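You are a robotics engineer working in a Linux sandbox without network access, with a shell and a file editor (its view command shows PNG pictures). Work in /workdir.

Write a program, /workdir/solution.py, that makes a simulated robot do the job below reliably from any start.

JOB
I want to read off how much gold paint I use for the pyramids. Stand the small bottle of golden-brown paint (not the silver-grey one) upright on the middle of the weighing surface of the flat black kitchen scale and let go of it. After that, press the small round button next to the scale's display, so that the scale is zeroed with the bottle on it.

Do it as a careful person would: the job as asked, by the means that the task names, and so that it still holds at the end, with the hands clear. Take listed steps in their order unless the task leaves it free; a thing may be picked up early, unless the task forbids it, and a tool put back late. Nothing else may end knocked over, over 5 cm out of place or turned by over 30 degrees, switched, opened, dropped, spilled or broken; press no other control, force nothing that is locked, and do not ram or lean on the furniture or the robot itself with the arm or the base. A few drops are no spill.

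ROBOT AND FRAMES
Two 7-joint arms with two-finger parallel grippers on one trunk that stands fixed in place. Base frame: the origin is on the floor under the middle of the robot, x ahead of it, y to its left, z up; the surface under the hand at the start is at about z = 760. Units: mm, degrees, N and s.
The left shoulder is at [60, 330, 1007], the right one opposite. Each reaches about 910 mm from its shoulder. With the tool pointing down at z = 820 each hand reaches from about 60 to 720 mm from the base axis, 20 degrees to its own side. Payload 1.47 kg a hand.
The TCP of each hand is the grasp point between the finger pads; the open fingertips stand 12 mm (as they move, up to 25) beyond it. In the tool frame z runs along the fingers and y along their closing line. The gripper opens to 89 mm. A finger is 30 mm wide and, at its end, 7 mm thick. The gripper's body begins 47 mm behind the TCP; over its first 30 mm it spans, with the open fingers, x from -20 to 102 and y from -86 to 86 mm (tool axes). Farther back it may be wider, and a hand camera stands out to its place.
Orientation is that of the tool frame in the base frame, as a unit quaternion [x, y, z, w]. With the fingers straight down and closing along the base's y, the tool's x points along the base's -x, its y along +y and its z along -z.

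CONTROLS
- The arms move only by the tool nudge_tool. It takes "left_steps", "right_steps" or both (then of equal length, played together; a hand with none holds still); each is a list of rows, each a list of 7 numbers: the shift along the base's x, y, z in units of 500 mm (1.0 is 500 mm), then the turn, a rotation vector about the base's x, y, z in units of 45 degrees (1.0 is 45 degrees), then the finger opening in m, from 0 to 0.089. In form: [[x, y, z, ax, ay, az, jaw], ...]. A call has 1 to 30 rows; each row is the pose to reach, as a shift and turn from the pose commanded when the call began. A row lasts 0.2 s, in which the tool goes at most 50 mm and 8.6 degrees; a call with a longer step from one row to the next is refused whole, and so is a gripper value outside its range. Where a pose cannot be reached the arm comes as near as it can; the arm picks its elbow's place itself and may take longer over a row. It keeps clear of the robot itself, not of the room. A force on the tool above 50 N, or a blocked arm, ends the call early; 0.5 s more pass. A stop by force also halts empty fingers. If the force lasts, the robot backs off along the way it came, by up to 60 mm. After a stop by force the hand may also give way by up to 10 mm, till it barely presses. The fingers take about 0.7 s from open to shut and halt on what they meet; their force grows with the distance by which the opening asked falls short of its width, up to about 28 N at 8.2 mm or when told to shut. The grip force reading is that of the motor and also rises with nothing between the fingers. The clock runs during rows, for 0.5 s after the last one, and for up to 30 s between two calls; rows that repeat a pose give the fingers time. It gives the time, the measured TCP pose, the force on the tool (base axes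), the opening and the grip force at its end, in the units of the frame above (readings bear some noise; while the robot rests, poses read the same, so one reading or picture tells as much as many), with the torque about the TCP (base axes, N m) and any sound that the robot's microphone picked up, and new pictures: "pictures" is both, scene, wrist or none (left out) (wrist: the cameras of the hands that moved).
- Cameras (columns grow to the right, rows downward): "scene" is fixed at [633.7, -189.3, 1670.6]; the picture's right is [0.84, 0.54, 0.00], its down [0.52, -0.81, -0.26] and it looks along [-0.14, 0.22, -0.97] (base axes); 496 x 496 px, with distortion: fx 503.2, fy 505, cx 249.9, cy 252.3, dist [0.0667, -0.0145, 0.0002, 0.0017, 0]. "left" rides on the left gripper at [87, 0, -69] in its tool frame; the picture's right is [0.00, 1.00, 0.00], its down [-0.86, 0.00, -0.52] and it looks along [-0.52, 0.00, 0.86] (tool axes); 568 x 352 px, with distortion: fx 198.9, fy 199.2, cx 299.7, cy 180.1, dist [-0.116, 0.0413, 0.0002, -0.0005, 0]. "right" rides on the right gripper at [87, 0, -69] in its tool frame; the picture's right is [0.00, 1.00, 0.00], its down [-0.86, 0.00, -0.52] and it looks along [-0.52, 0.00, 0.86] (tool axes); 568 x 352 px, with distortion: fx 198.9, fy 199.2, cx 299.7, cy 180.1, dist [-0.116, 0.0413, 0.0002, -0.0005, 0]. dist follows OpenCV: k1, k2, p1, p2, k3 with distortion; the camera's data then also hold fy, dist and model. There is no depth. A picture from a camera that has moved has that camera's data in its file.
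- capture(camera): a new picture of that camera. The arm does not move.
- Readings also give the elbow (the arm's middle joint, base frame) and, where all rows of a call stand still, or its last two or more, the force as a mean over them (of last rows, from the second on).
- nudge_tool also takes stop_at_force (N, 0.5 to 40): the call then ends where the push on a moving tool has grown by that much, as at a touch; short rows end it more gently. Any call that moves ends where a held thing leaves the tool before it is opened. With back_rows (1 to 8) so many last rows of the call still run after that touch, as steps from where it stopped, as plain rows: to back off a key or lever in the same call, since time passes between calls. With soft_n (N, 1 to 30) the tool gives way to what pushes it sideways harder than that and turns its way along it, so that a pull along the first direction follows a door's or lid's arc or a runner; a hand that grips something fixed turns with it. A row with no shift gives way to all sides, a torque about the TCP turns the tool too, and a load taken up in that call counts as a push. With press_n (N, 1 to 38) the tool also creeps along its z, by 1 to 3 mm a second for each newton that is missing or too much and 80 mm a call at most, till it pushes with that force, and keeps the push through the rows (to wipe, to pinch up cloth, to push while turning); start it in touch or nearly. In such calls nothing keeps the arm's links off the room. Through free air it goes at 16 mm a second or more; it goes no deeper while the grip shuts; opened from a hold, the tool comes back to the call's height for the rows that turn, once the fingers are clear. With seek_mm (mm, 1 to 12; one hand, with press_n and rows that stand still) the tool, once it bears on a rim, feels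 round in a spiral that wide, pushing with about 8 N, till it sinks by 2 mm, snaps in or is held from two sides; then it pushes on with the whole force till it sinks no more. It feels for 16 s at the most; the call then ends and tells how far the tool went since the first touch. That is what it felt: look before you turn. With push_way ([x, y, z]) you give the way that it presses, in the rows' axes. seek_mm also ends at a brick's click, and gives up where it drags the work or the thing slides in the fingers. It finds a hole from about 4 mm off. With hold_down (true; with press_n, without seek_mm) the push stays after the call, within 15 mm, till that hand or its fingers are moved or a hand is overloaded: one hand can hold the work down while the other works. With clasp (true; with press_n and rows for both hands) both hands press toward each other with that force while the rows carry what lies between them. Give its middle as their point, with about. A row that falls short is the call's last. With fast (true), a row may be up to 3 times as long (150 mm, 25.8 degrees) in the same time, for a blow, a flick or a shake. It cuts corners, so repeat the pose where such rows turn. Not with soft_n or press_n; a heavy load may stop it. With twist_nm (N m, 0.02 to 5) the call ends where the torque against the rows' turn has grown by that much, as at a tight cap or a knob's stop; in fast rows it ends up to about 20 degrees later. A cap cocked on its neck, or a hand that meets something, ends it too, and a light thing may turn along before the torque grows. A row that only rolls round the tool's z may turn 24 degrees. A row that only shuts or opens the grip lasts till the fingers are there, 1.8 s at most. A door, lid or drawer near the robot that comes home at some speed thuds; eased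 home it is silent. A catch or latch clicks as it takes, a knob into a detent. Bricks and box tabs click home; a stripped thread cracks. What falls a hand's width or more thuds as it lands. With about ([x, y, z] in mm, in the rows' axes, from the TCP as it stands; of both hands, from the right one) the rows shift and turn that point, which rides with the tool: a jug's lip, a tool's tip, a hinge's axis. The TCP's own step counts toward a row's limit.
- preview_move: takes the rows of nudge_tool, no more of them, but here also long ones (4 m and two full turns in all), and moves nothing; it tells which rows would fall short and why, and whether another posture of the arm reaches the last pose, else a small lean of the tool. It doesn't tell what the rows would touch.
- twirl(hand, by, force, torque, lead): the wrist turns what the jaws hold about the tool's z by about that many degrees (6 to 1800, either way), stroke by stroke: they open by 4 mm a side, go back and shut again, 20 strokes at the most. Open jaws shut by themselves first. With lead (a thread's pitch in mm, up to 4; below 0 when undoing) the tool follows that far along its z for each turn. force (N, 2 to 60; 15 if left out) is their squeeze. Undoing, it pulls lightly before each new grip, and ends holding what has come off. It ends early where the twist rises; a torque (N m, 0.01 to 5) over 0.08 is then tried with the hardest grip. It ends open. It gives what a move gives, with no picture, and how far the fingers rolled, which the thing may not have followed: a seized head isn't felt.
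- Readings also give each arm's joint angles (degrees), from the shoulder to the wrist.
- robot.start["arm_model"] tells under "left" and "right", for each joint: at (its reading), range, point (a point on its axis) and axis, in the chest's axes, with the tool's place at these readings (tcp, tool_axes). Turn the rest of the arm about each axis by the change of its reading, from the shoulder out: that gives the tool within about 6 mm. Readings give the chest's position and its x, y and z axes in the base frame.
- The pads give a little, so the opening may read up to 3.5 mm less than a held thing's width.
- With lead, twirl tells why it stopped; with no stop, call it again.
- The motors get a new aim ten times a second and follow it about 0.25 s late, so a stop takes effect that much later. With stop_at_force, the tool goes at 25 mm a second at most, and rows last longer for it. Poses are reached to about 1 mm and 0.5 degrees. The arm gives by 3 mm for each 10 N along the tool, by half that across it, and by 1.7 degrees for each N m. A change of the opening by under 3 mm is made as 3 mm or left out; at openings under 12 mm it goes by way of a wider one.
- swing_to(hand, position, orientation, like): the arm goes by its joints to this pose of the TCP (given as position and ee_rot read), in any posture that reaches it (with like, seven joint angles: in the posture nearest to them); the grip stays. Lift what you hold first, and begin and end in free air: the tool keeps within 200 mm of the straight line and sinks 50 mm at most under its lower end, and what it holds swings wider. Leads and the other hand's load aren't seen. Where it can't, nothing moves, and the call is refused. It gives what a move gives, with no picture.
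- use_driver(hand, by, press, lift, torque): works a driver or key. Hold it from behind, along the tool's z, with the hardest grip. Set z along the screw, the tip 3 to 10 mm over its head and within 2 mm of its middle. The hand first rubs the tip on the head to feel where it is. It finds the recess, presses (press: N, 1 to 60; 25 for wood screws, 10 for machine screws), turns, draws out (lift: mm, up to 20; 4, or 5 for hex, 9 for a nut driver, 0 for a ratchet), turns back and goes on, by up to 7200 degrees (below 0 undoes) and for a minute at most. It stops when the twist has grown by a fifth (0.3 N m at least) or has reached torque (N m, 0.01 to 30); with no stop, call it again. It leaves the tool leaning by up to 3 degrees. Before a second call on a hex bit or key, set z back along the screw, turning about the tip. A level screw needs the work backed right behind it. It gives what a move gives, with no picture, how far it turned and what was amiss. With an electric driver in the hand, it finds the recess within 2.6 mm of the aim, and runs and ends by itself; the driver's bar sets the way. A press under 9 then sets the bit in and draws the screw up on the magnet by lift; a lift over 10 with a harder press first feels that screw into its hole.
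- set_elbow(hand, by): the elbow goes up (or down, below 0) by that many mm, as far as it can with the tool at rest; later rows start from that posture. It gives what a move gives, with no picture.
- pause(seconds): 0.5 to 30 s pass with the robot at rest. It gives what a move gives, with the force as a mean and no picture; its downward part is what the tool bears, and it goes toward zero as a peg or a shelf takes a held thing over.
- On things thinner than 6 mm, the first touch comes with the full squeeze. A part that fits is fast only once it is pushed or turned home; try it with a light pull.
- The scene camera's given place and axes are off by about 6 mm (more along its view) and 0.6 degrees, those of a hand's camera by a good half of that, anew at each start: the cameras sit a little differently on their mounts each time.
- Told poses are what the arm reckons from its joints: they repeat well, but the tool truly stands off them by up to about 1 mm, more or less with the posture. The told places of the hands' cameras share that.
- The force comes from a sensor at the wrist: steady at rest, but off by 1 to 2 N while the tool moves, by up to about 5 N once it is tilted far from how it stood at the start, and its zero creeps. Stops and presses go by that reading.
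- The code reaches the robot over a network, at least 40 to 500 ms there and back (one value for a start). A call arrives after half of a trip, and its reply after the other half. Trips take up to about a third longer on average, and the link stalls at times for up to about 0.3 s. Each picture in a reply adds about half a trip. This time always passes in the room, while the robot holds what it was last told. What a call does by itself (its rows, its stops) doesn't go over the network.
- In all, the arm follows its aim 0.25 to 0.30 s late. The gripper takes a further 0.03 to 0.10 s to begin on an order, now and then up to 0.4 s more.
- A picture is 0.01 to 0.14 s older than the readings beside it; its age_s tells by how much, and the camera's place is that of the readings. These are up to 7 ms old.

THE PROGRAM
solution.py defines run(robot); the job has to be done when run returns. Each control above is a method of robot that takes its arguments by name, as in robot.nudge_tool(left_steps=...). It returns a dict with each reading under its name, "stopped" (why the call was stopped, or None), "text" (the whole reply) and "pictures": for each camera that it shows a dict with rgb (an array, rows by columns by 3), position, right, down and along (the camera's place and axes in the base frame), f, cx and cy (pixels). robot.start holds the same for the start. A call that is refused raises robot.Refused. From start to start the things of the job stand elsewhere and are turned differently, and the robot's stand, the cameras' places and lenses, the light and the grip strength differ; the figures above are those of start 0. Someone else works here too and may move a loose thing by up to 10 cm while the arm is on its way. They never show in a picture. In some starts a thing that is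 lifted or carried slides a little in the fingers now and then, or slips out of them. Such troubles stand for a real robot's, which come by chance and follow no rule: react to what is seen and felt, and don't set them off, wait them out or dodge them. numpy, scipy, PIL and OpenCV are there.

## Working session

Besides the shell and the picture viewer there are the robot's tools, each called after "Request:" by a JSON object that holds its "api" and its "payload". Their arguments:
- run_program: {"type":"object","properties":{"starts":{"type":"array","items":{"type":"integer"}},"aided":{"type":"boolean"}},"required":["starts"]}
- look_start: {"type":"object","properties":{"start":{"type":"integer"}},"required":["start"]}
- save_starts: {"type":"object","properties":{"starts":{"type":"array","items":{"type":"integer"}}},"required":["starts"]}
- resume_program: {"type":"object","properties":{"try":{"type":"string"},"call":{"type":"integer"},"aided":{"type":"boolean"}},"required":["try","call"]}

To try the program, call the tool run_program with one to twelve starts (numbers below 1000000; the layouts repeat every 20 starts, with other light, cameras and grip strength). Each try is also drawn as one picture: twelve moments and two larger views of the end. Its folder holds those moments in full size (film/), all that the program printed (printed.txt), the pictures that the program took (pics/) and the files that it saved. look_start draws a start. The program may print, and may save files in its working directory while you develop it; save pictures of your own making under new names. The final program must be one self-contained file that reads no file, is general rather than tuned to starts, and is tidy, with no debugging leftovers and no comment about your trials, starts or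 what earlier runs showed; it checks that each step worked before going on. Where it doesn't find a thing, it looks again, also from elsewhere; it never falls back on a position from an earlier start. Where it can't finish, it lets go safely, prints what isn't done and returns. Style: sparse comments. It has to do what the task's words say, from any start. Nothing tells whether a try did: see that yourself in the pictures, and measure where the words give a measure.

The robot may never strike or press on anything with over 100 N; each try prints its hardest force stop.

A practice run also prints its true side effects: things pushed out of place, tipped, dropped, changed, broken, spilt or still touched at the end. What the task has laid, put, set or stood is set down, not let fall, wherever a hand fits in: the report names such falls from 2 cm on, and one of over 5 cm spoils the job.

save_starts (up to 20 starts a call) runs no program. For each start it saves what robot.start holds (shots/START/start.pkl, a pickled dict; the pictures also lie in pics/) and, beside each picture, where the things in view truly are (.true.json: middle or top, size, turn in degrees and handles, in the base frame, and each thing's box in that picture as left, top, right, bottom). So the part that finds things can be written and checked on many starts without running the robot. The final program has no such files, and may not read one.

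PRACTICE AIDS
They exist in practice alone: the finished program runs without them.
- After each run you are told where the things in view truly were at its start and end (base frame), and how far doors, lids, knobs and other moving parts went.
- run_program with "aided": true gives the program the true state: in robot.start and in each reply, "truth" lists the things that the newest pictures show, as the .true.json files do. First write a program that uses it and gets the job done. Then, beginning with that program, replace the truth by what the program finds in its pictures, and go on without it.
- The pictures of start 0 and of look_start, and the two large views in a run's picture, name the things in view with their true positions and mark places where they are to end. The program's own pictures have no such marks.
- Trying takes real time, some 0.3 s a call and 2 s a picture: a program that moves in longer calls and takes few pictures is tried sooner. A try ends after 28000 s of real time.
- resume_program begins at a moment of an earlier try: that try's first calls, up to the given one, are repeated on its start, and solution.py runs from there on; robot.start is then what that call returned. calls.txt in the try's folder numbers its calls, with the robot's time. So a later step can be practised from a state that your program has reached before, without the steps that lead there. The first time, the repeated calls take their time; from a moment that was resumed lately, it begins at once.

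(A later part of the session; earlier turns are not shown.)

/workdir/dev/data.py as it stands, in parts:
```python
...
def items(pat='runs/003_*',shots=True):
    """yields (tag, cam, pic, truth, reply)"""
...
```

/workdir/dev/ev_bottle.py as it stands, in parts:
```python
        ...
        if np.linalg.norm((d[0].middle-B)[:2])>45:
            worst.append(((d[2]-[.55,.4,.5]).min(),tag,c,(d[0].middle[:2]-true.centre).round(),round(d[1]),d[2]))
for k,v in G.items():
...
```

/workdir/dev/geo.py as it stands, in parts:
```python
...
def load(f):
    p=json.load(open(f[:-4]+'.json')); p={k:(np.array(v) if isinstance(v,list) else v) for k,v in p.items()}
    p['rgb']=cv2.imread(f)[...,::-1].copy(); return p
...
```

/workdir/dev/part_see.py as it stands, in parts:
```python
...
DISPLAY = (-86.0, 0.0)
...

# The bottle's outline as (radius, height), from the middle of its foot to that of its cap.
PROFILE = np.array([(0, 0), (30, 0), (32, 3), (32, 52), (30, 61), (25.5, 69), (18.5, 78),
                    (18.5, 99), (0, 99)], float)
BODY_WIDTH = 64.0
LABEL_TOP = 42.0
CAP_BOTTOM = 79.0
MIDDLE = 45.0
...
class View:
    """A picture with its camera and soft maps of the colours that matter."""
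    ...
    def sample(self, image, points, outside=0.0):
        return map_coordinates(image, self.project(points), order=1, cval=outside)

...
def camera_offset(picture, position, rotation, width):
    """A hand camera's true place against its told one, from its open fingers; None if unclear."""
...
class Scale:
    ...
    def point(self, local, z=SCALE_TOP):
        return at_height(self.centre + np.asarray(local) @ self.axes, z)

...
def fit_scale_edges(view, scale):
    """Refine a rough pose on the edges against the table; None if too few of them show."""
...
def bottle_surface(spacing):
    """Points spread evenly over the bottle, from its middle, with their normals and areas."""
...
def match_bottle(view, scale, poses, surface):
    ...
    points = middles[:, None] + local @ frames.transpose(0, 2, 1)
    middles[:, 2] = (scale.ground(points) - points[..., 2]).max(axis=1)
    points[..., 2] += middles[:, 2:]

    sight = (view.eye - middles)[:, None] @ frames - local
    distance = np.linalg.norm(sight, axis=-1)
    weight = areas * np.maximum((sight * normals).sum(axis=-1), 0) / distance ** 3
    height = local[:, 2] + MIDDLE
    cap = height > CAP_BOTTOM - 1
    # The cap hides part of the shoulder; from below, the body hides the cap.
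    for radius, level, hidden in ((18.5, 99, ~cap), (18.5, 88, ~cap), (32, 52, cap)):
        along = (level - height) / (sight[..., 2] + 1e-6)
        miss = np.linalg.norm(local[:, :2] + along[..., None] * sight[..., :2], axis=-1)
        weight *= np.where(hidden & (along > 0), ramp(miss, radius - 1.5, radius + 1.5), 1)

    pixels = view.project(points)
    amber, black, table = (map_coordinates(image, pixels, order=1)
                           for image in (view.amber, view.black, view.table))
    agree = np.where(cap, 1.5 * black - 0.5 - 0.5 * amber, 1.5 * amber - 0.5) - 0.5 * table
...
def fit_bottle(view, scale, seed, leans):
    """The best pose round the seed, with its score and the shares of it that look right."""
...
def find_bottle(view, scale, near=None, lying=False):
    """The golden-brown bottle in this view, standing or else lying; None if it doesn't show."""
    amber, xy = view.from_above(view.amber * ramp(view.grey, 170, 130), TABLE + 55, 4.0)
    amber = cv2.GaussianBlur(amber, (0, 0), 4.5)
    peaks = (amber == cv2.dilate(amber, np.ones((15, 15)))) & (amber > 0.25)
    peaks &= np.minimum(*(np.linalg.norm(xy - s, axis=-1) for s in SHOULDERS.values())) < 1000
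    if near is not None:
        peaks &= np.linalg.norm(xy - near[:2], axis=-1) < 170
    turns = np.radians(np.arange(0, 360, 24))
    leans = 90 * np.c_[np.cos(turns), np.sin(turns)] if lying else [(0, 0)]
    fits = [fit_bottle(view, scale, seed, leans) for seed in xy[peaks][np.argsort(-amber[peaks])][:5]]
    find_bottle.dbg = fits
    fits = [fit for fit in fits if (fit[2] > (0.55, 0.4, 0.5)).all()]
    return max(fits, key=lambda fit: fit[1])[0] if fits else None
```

View /workdir/dev/z.png

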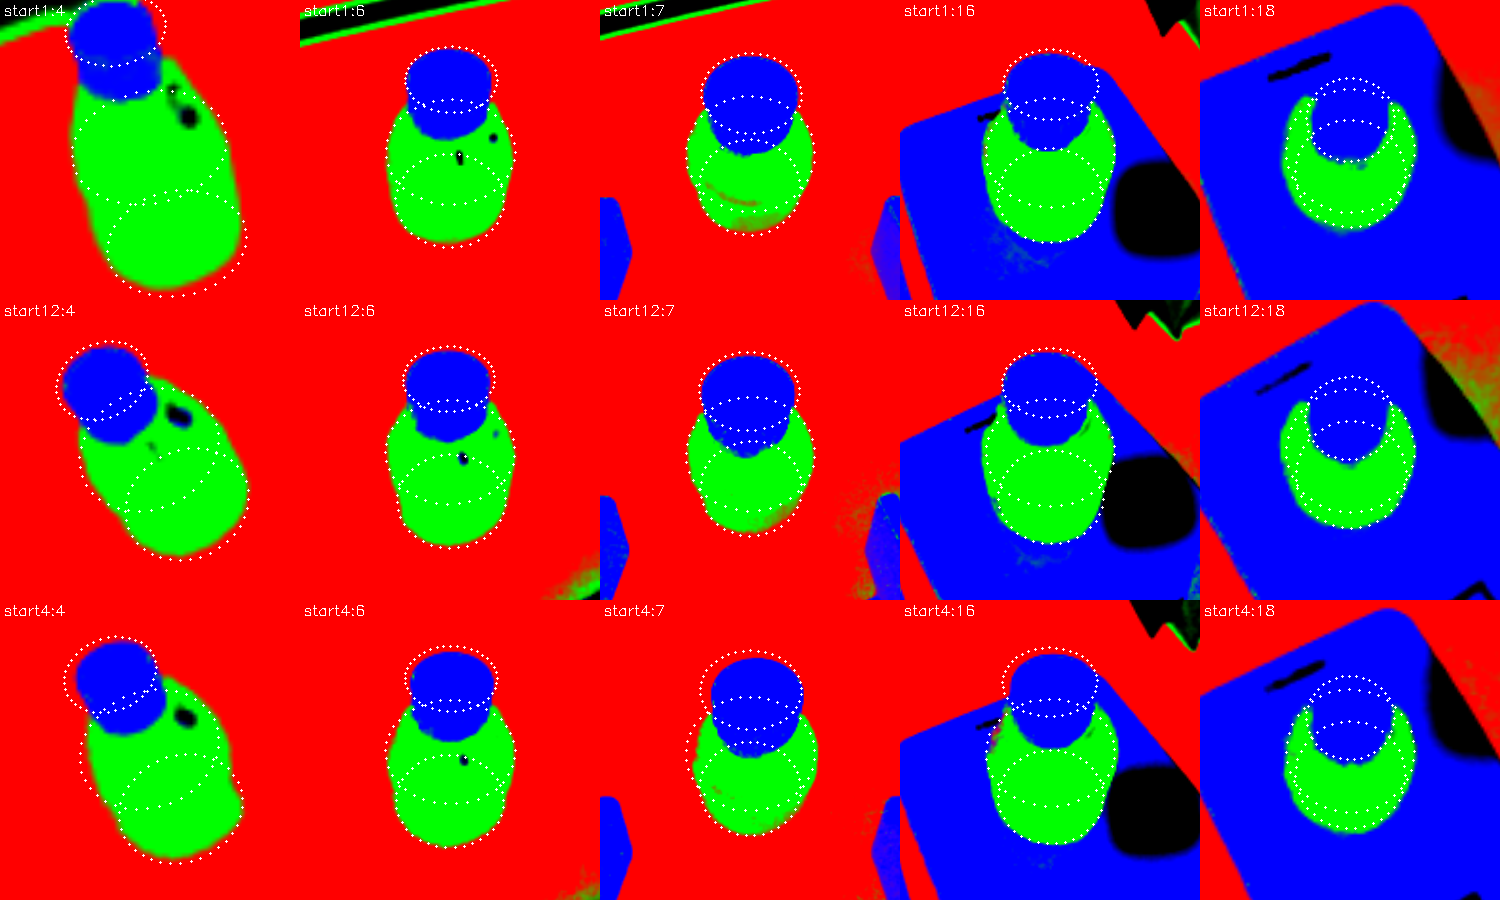

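```bash
cd /workdir && cat > dev/ev_b2.py <<'EOF'
import sys,time,collections; sys.path.insert(0,'dev')
import part_see as S
from part_see import *; from data import items
np.set_printoptions(precision=1,suppress=True,linewidth=200)
cal={}; D=[]
for tag,c,p,T,r in items(shots=False):
    step=tag.split(':')[1]; key=(tag.split(':')[0],c)
    if c!='scene' and key not in cal and r[c+'_width']>88:
        o=camera_offset(p,np.array(r[c+'_position']),Rotation.from_quat(r[c+'_ee_rot']).as_matrix(),r[c+'_width'])
        if o is not None: cal[key]=o
    if c=='scene' or any(k in tag for k in ('t9:','t18:','t19:')) or step not in ('4','6','7','16','18'): continue
    t=T['kitchen scale']
    D.append((step,View(p,cal.get(key,np.zeros(3))),Scale(t['centre'][:2],t['yaw']+90),np.array(T['gold paint bottle']['centre'])))
for rc,cb,top in ((18.5,79,99),(17,79,99),(17,83,98),(17,86,98),(16,83,98),(18.5,86,99)):
    S.PROFILE=np.array([(0, 0), (30, 0), (32, 3), (32, 52), (30, 61), (25.5, 69), (rc, 78),(rc,cb-1+.01),(rc, top), (0, top)], float)
    S.CAP_BOTTOM=cb; S.ROUGH_SURFACE=bottle_surface(13.); S.FINE_SURFACE=bottle_surface(4.5)
    G=collections.defaultdict(list)
    for step,v,sc,B in D:
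        b,s,sh=fit_bottle(v,sc,B[:2]+[5,3],[(0,0)]); G[step].append(np.r_[(b.middle-B)[:2],sh[1]*10])
    print(rc,cb,top,*[f"{k}:{np.mean(v,0)}{np.std(v,0)[:2]}" for k,v in G.items()])
EOF
python3 dev/ev_b2.py
```

```text
18.5 79 99 4:[ 4.6 -0.4  6.3][2.4 0.9] 6:[ 2.6 -0.1  8.2][0.6 1. ] 7:[ 1.3 -0.6  8.7][1.3 0.9] 16:[0.4 0.2 8.7][1.  1.2] 18:[ 4.2 -0.4  9.6][0.6 1.8]
17 79 99 4:[ 3.5 -0.3  7.1][2.3 1. ] 6:[1.1 0.4 9.2][0.9 1.1] 7:[ 0.9 -0.4  9.8][1.  0.7] 16:[0.3 0.5 9.7][0.8 0.7] 18:[2.8 0.  9.8][0.6 0.9]
17 83 98 4:[ 1.1 -0.1  7.9][2.2 1.3] 6:[0.2 0.2 9.8][1.  0.9] 7:[ 0.1 -0.3  9.9][0.7 0.7] 16:[-0.8  0.6  9.9][1.  0.6] 18:[2.3 0.1 9.9][0.6 0.7]
17 86 98 4:[-0.1 -0.3  8.1][1.5 1.2] 6:[-0.2  0.4  9.8][1.1 0.8] 7:[ 0.  -0.3  9.9][0.7 0.7] 16:[-1.1  0.8  9.9][0.9 0.8] 18:[1.8 0.3 9.9][0.8 0.5]
16 83 98 4:[ 0.6 -0.2  8.3][1.9 1.2] 6:[0.2 0.2 9.9][1.2 0.9] 7:[ 0.6 -0.3 10. ][1.2 0.8] 16:[-0.6  0.5  9.9][1.  0.9] 18:[1.5 0.5 9.9][0.8 0.4]
18.5 86 99 4:[ 0.4 -0.2  7. ][1.7 1.1] 6:[-1.3  0.5  9. ][0.8 0.7] 7:[-0.8 -0.1  9.4][1.  0.7] 16:[-1.6  0.6  9.5][0.9 0.9] 18:[3.2 0.  9.6][0.8 1.4]
```

```bash
cd /workdir && python3 - <<'EOF'
s=open('dev/part_see.py').read()
s=s.replace('''# The bottle's outline as (radius, height), from the middle of its foot to that of its cap.
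PROFILE = np.array([(0, 0), (30, 0), (32, 3), (32, 52), (30, 61), (25.5, 69), (18.5, 78),
                    (18.5, 99), (0, 99)], float)''','''# The bottle's outline as (radius, height); blur makes its dark cap look a little small.
PROFILE = np.array([(0, 0), (30, 0), (32, 3), (32, 52), (30, 61), (25.5, 69), (17, 78),
                    (17, 84), (17, 98), (0, 98)], float)''')
s=s.replace('CAP_BOTTOM = 79.0','CAP_BOTTOM = 84.0').replace('cap = height > CAP_BOTTOM - 1','cap = height > CAP_BOTTOM')
s=s.replace('((18.5, 99, ~cap), (18.5, 88, ~cap), (32, 52, cap))','((17, 98, ~cap), (17, 88, ~cap), (32, 52, cap))')
s=s.replace('(0.55, 0.4, 0.5)','(0.55, 0.5, 0.55)')
open('dev/part_see.py','w').write(s)
EOF
sed -i 's/\[.55,.4,.5\]/[.55,.5,.55]/' dev/ev_bottle.py; python3 dev/ev_bottle.py 2>&1 | grep -v -i warn
cat > dev/disp.py <<'EOF'
import sys,collections; sys.path.insert(0,'dev')
from part_see import *; from data import items
cal={}; rows=collections.defaultdict(list)
for tag,c,p,T,r in items(shots=False):
    step=tag.split(':')[1]; key=(tag.split(':')[0],c)
    if c!='scene' and key not in cal and r[c+'_width']>88:
        o=camera_offset(p,np.array(r[c+'_position']),Rotation.from_quat(r[c+'_ee_rot']).as_matrix(),r[c+'_width'])
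        if o is not None: cal[key]=o
    if any(k in tag for k in ('t9:','t18:','t19:')) or step not in ('4','17','18','20','23'): continue
    t=T['kitchen scale']; v=View(p,cal.get(key,np.zeros(3))); sc=fit_scale_edges(v,Scale(t['centre'][:2],t['yaw']+90))
    g=np.stack(np.meshgrid(np.arange(20,-20,-.33),np.arange(40,-40,-.33),indexing='ij'),-1)
    im=v.sample(v.grey,sc.point(g+DISPLAY)) if sc else np.zeros(g.shape[:2])
    rows[key[0]].append(im)
cv2.imwrite('dev/z.png',np.vstack([np.hstack(r) for r in rows.values()]))
EOF
python3 dev/disp.py
```

```text
BAD shots/5 right [-12.  -7.   0.   0.] [(4200, array([0.87, 0.63, 0.74]))]
BAD shots/34 right [-193.  -573.5    0.     0. ] []
BAD 003_start12:20 left [-11.5  -2.    0.    0. ] [(4747, array([0.95, 0.94, 0.84]))]
BAD 003_start2:17 right [ -2.  -10.5   0.    0. ] [(4413, array([0.95, 0.73, 0.77]))]
BAD 003_start4:20 left [-10.5  -4.    0.    0. ] [(4441, array([0.92, 0.98, 0.78]))]
('start', 'scene') 40 / 40 mean [-2.98 -1.51] sd [8.14 6.  ] shares min [0.88 0.69 0.7 ] med [0.93 0.93 0.83] score 2743.0 3075.0
('start', 'hand') 40 / 80 mean [ -8.6  -16.65] sd [29.83 89.2 ] shares min [ 0.06  0.   -0.13] med [0.89 0.74 0.71] score -747.0 4061.0
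('2', 'hand') 4 / 7 mean [ 2.   -2.25] sd [2.6  2.38] shares min [0.86 0.59 0.72] med [0.9  0.66 0.77] score 4158.0 4415.0
('4', 'hand') 6 / 7 mean [ 0.33 -0.33] sd [1.4  1.34] shares min [0.89 0.07 0.68] med [0.91 0.91 0.82] score 3644.0 4229.0
('6', 'hand') 7 / 7 mean [0.   0.36] sd [1.07 0.99] shares min [0.9  0.96 0.81] med [0.92 0.99 0.88] score 4107.0 4439.0
('7', 'hand') 7 / 7 mean [-0.29 -0.29] sd [0.7  0.75] shares min [0.89 0.97 0.85] med [0.92 0.99 0.86] score 4024.0 4114.0
('8', 'hand') 2 / 7 mean [ 0.75 -1.  ] sd [0.25 0.  ] shares min [0.55 1.   0.74] med [0.65 1.   0.79] score 3179.0 3296.0
('16', 'scene') 7 / 7 mean [ 0.64 -2.14] sd [7.86 4.9 ] shares min [0.92 0.79 0.86] med [0.96 0.94 0.92] score 3110.0 3205.0
('16', 'hand') 7 / 7 mean [-1.36  0.93] sd [1.06 0.98] shares min [0.94 0.97 0.89] med [0.95 0.99 0.94] score 4418.0 4625.0
('17', 'hand') 7 / 7 mean [-1.79 -5.79] sd [1.06 5.35] shares min [0.92 0.64 0.77] med [0.94 0.75 0.84] score 4366.0 4801.0
('18', 'hand') 7 / 7 mean [1.43 0.36] sd [0.68 0.44] shares min [0.95 0.97 0.92] med [0.95 0.98 0.95] score 3489.0 3517.0
('20', 'hand') 6 / 7 mean [-8.25 -2.58] sd [2.45 1.02] shares min [0.56 0.78 0.41] med [0.95 0.95 0.84] score 2347.0 4747.0
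('shots/34', 'right', array([ 191., -554.]), 3232, array([0.8 , 0.52, 0.57]))
('shots/37', 'right', array([ 317., -510.]), 2551, array([0.72, 0.42, 0.45]))
('shots/15', 'right', array([ 294., -464.]), 2538, array([0.67, 0.63, 0.44]))
('shots/34', 'right', array([ 348., -617.]), 2440, array([0.68, 0.57, 0.42]))
('shots/20', 'right', array([ 236., -490.]), 2367, array([0.58, 0.77, 0.42]))
('shots/15', 'right', array([ 226., -462.]), 2347, array([0.55, 0.76, 0.41]))
('shots/39', 'left', array([ 218., -550.]), 2379, array([0.7 , 0.62, 0.41]))
('shots/20', 'right', array([ 303., -490.]), 2309, array([0.66, 0.49, 0.4 ]))
0.1722263813018799[ WARN:0@1.342] global loadsave.cpp:1063 imwrite_ Unsupported depth image for selected encoder is fallbacked to CV_8U.
```

View /workdir/dev/z.png

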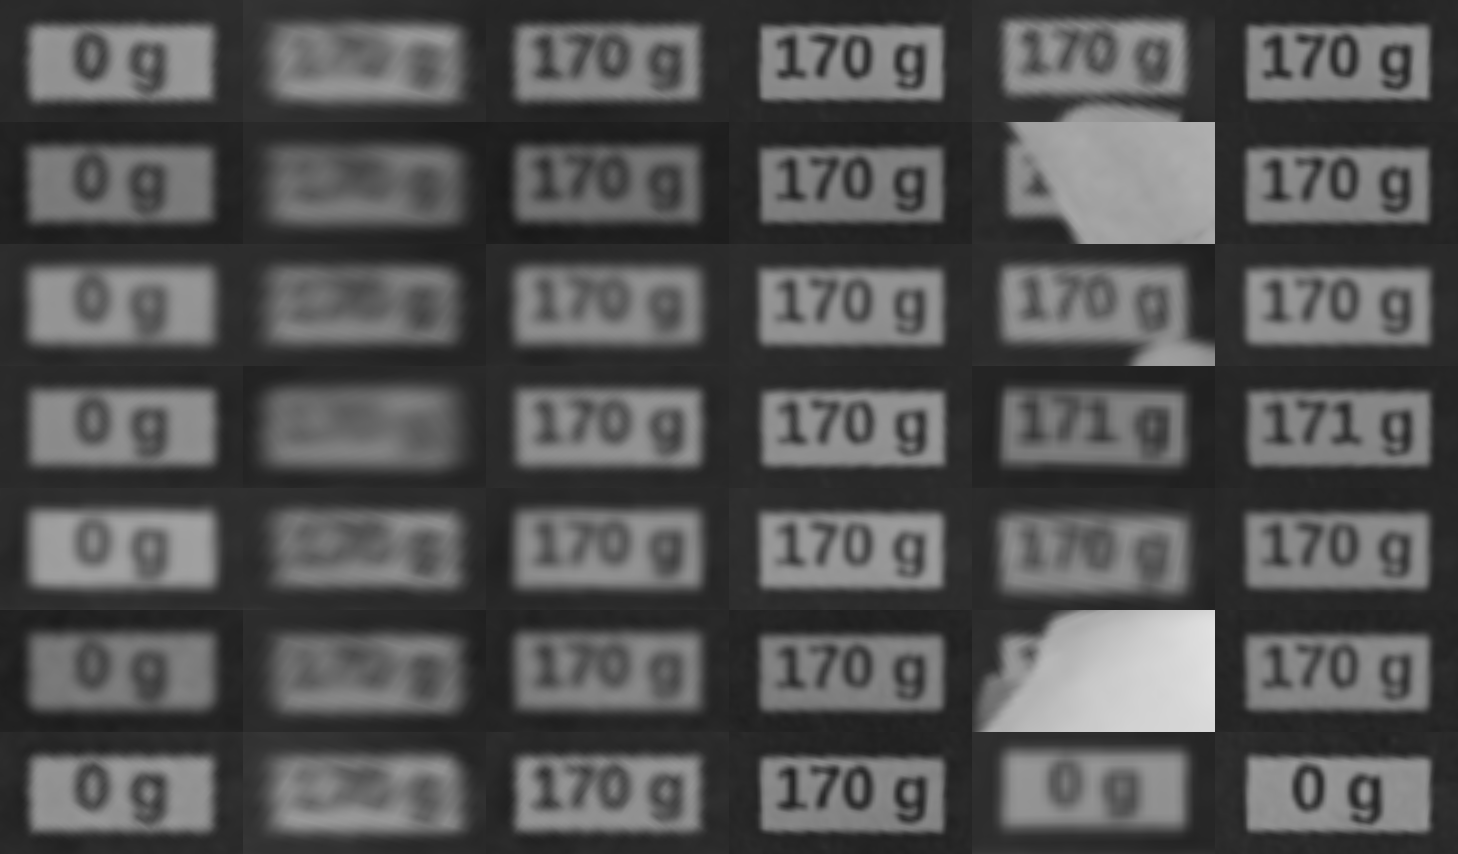

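```bash
cd /workdir && for d in runs/00[23]_*; do echo $d; grep -a -B0 -A0 '^\[' $d/printed.txt | tail -3 | cut -c1-150; done; python3 - <<'EOF'
import pickle
for s in (1,7):
    R=pickle.load(open(f'/workdir/runs/003_start{s}/rec.pkl','rb'))
    r=R[-2]; print(r['reply']['text'][:1500]); print(r['kw'][[k for k in r['kw'] if 'steps' in k][0]][-1])
    print([t for t in R[-1]['truth'].values() if 'scale' in t['name']])
EOF
```

```text
runs/002_start0
runs/003_start1
[21] nudge_tool left t=41.0 p=[475.1, 44.9, 815.3] F=[-0.2, 0.5, 0.1] w=0.0 g=22.8 | B [579.0, 100.0, 825.0] tilt 0 | S [560.0, 100.0] -90.0
[22] nudge_tool left t=43.8 p=[474.4, 45.2, 803.1] F=[-0.7, 1.0, 2.1] w=0.0 g=22.2 HEARD click STOP stopped in row 11 (left hand): the force on the to
[23] nudge_tool left t=45.2 p=[472.7, 45.7, 889.9] F=[-0.1, 0.3, -0.1] w=0.0 g=22.5 | B [579.0, 100.0, 825.0] tilt 0 | S [560.0, 100.0] -90.0
runs/003_start12
[21] nudge_tool left t=41.7 p=[473.9, -54.5, 816.4] F=[-0.1, 0.1, 0.0] w=0.0 g=20.1 | B [579.0, -1.0, 825.0] tilt 0 | S [560.0, 0.0] -90.0
[22] nudge_tool left t=44.9 p=[474.5, -55.0, 803.1] F=[-0.2, 0.5, 2.1] w=0.0 g=21.7 HEARD click STOP stopped in row 11 (left hand): the force on the t
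[23] nudge_tool left t=46.3 p=[474.5, -55.0, 890.6] F=[0.4, 0.4, 0.3] w=0.0 g=20.5 | B [579.0, -1.0, 825.0] tilt 0 | S [560.0, 0.0] -90.0
runs/003_start16
[21] nudge_tool left t=37.0 p=[473.5, -55.0, 816.0] F=[-0.1, 0.1, 0.3] w=0.0 g=17.1 | B [580.0, -1.0, 825.0] tilt 0 | S [560.0, 0.0] -90.0
[22] nudge_tool left t=39.9 p=[473.8, -55.4, 803.4] F=[-0.4, 0.5, 2.4] w=0.0 g=14.8 HEARD click STOP stopped in row 11 (left hand): the force on the t
[23] nudge_tool left t=41.2 p=[474.3, -53.7, 890.6] F=[0.2, 0.5, 0.1] w=0.0 g=17.1 | B [580.0, -1.0, 825.0] tilt 0 | S [560.0, 0.0] -90.0
runs/003_start17
[21] nudge_tool right t=38.1 p=[473.6, -54.5, 815.2] F=[0.1, 0.0, 0.1] w=0.0 g=23.2 | B [579.0, 1.0, 825.0] tilt 0 | S [560.0, 0.0] -90.0
[22] nudge_tool right t=41.2 p=[474.1, -55.0, 803.3] F=[0.0, 0.0, 2.3] w=0.0 g=21.8 HEARD click STOP stopped in row 11 (right hand): the force on the 
[23] nudge_tool right t=42.4 p=[474.5, -56.1, 890.6] F=[0.0, 0.1, 0.5] w=0.0 g=22.3 | B [579.0, 1.0, 825.0] tilt 0 | S [560.0, 0.0] -90.0
runs/003_start18
[31] nudge_tool right t=56.8 p=[473.4, -104.3, 816.2] F=[-0.1, -0.1, -0.1] w=0.0 g=15.6 | B [579.0, -50.0, 825.0] tilt 0 | S [560.0, -50.0] -90.0
[32] nudge_tool right t=59.8 p=[474.7, -104.7, 803.8] F=[-0.1, -0.8, 2.4] w=0.0 g=18.0 HEARD click STOP stopped in row 11 (right hand): the force on t
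[33] nudge_tool right t=61.2 p=[472.7, -105.1, 890.5] F=[-0.2, 0.0, 0.3] w=0.0 g=14.5 | B [579.0, -50.0, 825.0] tilt 0 | S [560.0, -50.0] -90.0
runs/003_start19
[43] nudge_tool right t=71.0 p=[473.9, -155.2, 816.0] F=[0.1, 0.4, -0.1] w=0.0 g=22.7 | B [579.0, -99.0, 825.0] tilt 0 | S [560.0, -100.0] -90.0
[44] nudge_tool right t=73.8 p=[474.2, -155.5, 803.2] F=[-0.3, -0.1, 2.3] w=0.0 g=22.2 HEARD click STOP stopped in row 11 (right hand): the force on t
[45] nudge_tool right t=75.0 p=[474.2, -155.3, 890.9] F=[-0.1, 0.1, 0.3] w=0.0 g=22.8 | B [579.0, -99.0, 825.0] tilt 0 | S [560.0, -100.0] -90.0
runs/003_start2
[21] nudge_tool left t=38.4 p=[474.1, 244.8, 816.5] F=[0.1, -0.5, 0.0] w=0.0 g=22.6 | B [579.0, 300.0, 825.0] tilt 0 | S [560.0, 300.0] -90.0
[22] nudge_tool left t=41.2 p=[474.3, 244.9, 803.4] F=[0.1, 0.0, 2.3] w=0.0 g=22.1 HEARD click STOP stopped in row 11 (left hand): the force on the to
[23] nudge_tool left t=42.5 p=[473.4, 245.1, 890.5] F=[-0.3, -0.1, 0.3] w=0.0 g=22.8 | B [579.0, 300.0, 825.0] tilt 0 | S [560.0, 300.0] -90.0
runs/003_start4
[21] nudge_tool left t=43.8 p=[473.5, -5.4, 815.6] F=[0.1, -0.2, -0.1] w=0.0 g=19.5 | B [580.0, 50.0, 825.0] tilt 0 | S [560.0, 50.0] -90.0
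[22] nudge_tool left t=46.9 p=[474.1, -5.1, 803.2] F=[-0.1, 0.3, 2.0] w=0.0 g=17.8 HEARD click STOP stopped in row 11 (left hand): the force on the to
[23] nudge_tool left t=48.5 p=[474.0, -4.7, 890.4] F=[0.3, 0.4, -0.4] w=0.0 g=19.6 | B [580.0, 50.0, 825.0] tilt 0 | S [560.0, 50.0] -90.0
runs/003_start7
[21] nudge_tool left t=36.8 p=[473.5, -54.8, 816.0] F=[-0.2, 0.3, 0.0] w=0.0 g=19.6 | B [578.0, -1.0, 825.0] tilt 0 | S [560.0, 0.0] -90.0
[22] nudge_tool left t=39.7 p=[473.9, -55.8, 803.3] F=[-0.2, 0.3, 2.2] w=0.0 g=22.1 HEARD click STOP stopped in row 11 (left hand): the force on the t
[23] nudge_tool left t=41.0 p=[473.8, -54.9, 890.8] F=[-0.7, 0.1, -0.3] w=0.0 g=20.3 | B [578.0, -1.0, 825.0] tilt 0 | S [560.0, 0.0] -90.0
runs/003_start9
[33] nudge_tool left t=48.9 p=[524.3, -55.7, 815.8] F=[-0.2, -0.1, 0.3] w=0.0 g=22.8 | B [629.0, -1.0, 825.0] tilt 0 | S [610.0, 0.0] -90.0
[34] nudge_tool left t=51.9 p=[524.8, -54.6, 803.2] F=[-0.3, 0.6, 2.4] w=0.0 g=22.3 HEARD click STOP stopped in row 11 (left hand): the force on the t
[35] nudge_tool left t=53.1 p=[523.9, -54.8, 890.3] F=[-0.1, 0.0, -0.3] w=0.0 g=22.2 | B [629.0, -1.0, 825.0] tilt 0 | S [610.0, 0.0] -90.0
time: 43.8
left_position: [474.4, 45.2, 803.1]
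left_ee_rot: [0.085, 0.996, -0.001, -0.003]
left_wrist_force: [-0.7, 1.0, 2.1]
left_wrist_torque: [-0.08, -0.05, 0.01]
left_width: 0.0
left_grip_force: 22.2
left_joint angles: [-4.1, 25.9, 40.2, 119.4, -24.1, 43.1, -138.5]
left_elbow: [226.0, 307.9, 1253.0]
right_position: [487.8, -159.8, 999.9]
right_ee_rot: [-0.496, 0.858, 0.065, 0.113]
right_wrist_force: [0.0, 0.1, -0.2]
right_wrist_torque: [0.01, 0.02, 0.0]
right_width: 88.8
right_grip_force: 0.1
right_joint angles: [-63.4, -36.1, 66.5, 123.3, 48.8, 71.3, 104.4]
right_elbow: [32.9, -169.2, 1256.0]
left joints allow a turn about the tool's z of: [60.0, -360.0]
chest position: [-0.1, 0.1, 1006.9]
chest axes: [[1.0, 0.0, 0.0], [0.0, 1.0, 0.0], [0.0, 0.0, 1.0]]
heard: click
stopped in row 11 (left hand): the force on the tool changed by as much as was asked; the commanded pose now lies on the row's line, as far along as the tool got
[np.float64(-0.0022000000000000457), np.float64(0.00020000000000000286), np.float64(-0.04059999999999991), np.float64(-0.004409415019389121), np.float64(0.008057276943187681), np.float64(-0.005427493775872074), 0.0]
[{'name': 'kitchen scale pan', 'top': [578.0, 100.0, 778.0], 'size': [146.0, 140.0], 'yaw': -90.0}, {'name': 'kitchen scale tare button', 'centre': [474.0, 45.0, 779.0], 'handles': [[474.0, 45.0, 781.0]], 'moves': 'slides', 'axis': [0.0, 0.0, -1.0], 'now': -0.0, 'shut_open': [0.0, 2.0]}, {'name': 'kitchen scale', 'centre': [560.0, 100.0, 769.0], 'size': [170.0, 220.0, 18.0], 'yaw': -90.0, 'tilt': 0, 'foot_top_z': [760.0, 778.0]}]
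time: 39.7
left_position: [473.9, -55.8, 803.3]
left_ee_rot: [0.085, 0.996, -0.001, 0.002]
left_wrist_force: [-0.2, 0.3, 2.2]
left_wrist_torque: [0.01, 0.01, -0.01]
left_width: 0.0
left_grip_force: 22.1
left_joint angles: [3.9, 39.8, 45.7, 103.1, -35.5, 52.2, -124.1]
left_elbow: [273.0, 277.9, 1209.1]
right_position: [488.0, -259.7, 999.5]
right_ee_rot: [-0.498, 0.858, 0.064, 0.112]
right_wrist_force: [-0.2, 0.2, 0.0]
right_wrist_torque: [-0.02, -0.02, 0.0]
right_width: 88.8
right_grip_force: 0.2
right_joint angles: [-76.7, -41.8, 63.0, 125.4, 52.3, 79.5, 87.8]
right_elbow: [65.1, -146.9, 1240.8]
left joints allow a turn about the tool's z of: [60.0, -360.0]
chest position: [-0.2, -0.0, 1006.9]
chest axes: [[1.0, 0.0, 0.0001], [0.0, 1.0, 0.0], [-0.0001, 0.0, 1.0]]
heard: click
stopped in row 11 (left hand): the force on the tool changed by as much as was asked; the commanded pose now lies on the row's line, as far along as the tool got
[np.float64(0.001), np.float64(-0.0004000000000000057), np.float64(-0.042), np.float64(0.004631446500273726), np.float64(-0.005519543005609187), np.float64(-0.005427502828496592), 0.0]
[{'name': 'kitchen scale pan', 'top': [578.0, 0.0, 778.0], 'size': [146.0, 140.0], 'yaw': -90.0}, {'name': 'kitchen scale tare button', 'centre': [474.0, -55.0, 779.0], 'handles': [[474.0, -55.0, 781.0]], 'moves': 'slides', 'axis': [0.0, 0.0, -1.0], 'now': -0.0, 'shut_open': [0.0, 2.0]}, {'name': 'kitchen scale', 'centre': [560.0, 0.0, 769.0], 'size': [170.0, 220.0, 18.0], 'yaw': -90.0, 'tilt': 0, 'foot_top_z': [760.0, 778.0]}]
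```

```bash
cd /workdir && ls runs/003_start1/film; cat runs/003_start1/calls.txt | tail -4 | cut -c1-200; python3 - <<'EOF'
import cv2,glob,numpy as np
fs=[sorted(glob.glob(f'/workdir/runs/003_start{s}/film/*'))[-1] for s in (1,2,12,17)]
print(fs,[cv2.imread(f).shape for f in fs], cv2.imread('/workdir/runs/003_start1/film.png').shape)
EOF
```

```text
00_0s.png
01_6s.png
02_10s.png
03_10s.png
04_18s.png
05_26s.png
06_32s.png
07_38s.png
08_44s.png
09_44s.png
10_45s.png
11_45s.png
20 39.6 s nudge_tool
21 41.0 s nudge_tool
22 43.8 s nudge_tool
23 45.2 s nudge_tool
['/workdir/runs/003_start1/film/11_45s.png', '/workdir/runs/003_start2/film/11_43s.png', '/workdir/runs/003_start12/film/11_47s.png', '/workdir/runs/003_start17/film/11_42s.png'] [(400, 640, 3), (400, 640, 3), (400, 640, 3), (400, 640, 3)] (1000, 1280, 3)
```

View /workdir/runs/003_start1/film.png

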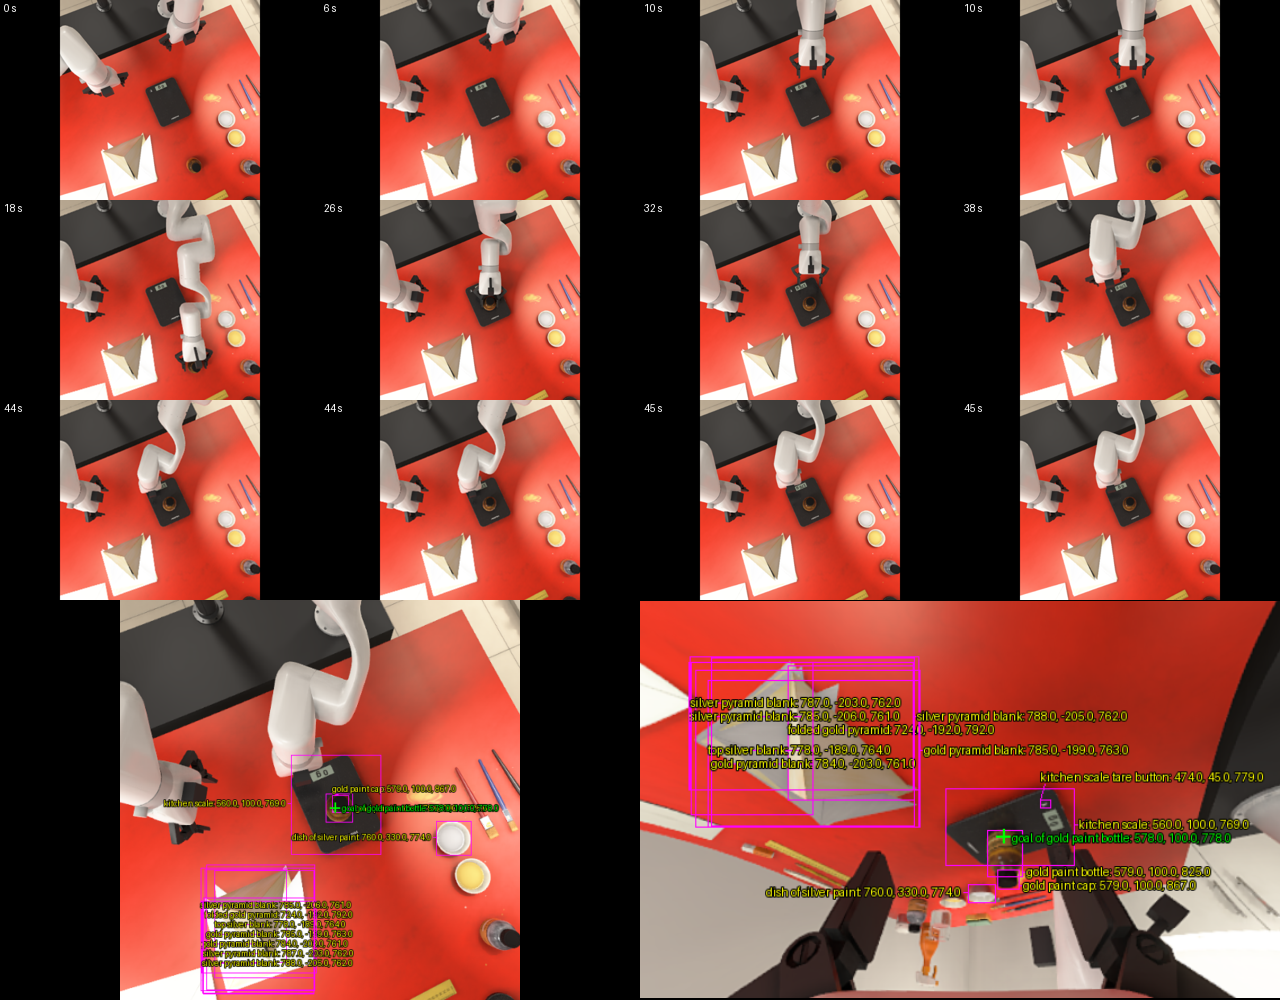

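```bash
cd /workdir && python3 - <<'EOF'
import cv2,glob,numpy as np
t=[]
for d in sorted(glob.glob('runs/00[23]_*')):
    im=cv2.imread(d+'/film.png')[680:900,220:440]; im=cv2.resize(im,None,fx=1.6,fy=1.6,interpolation=cv2.INTER_CUBIC)
    cv2.putText(im,d[5:],(3,15),0,.5,(255,255,0),1); t.append(im)
t.append(t[0]*0)
cv2.imwrite('dev/z.png',np.vstack([np.hstack(t[i:i+4]) for i in range(0,12,4)]))
EOF
```

```text
(no output)
```

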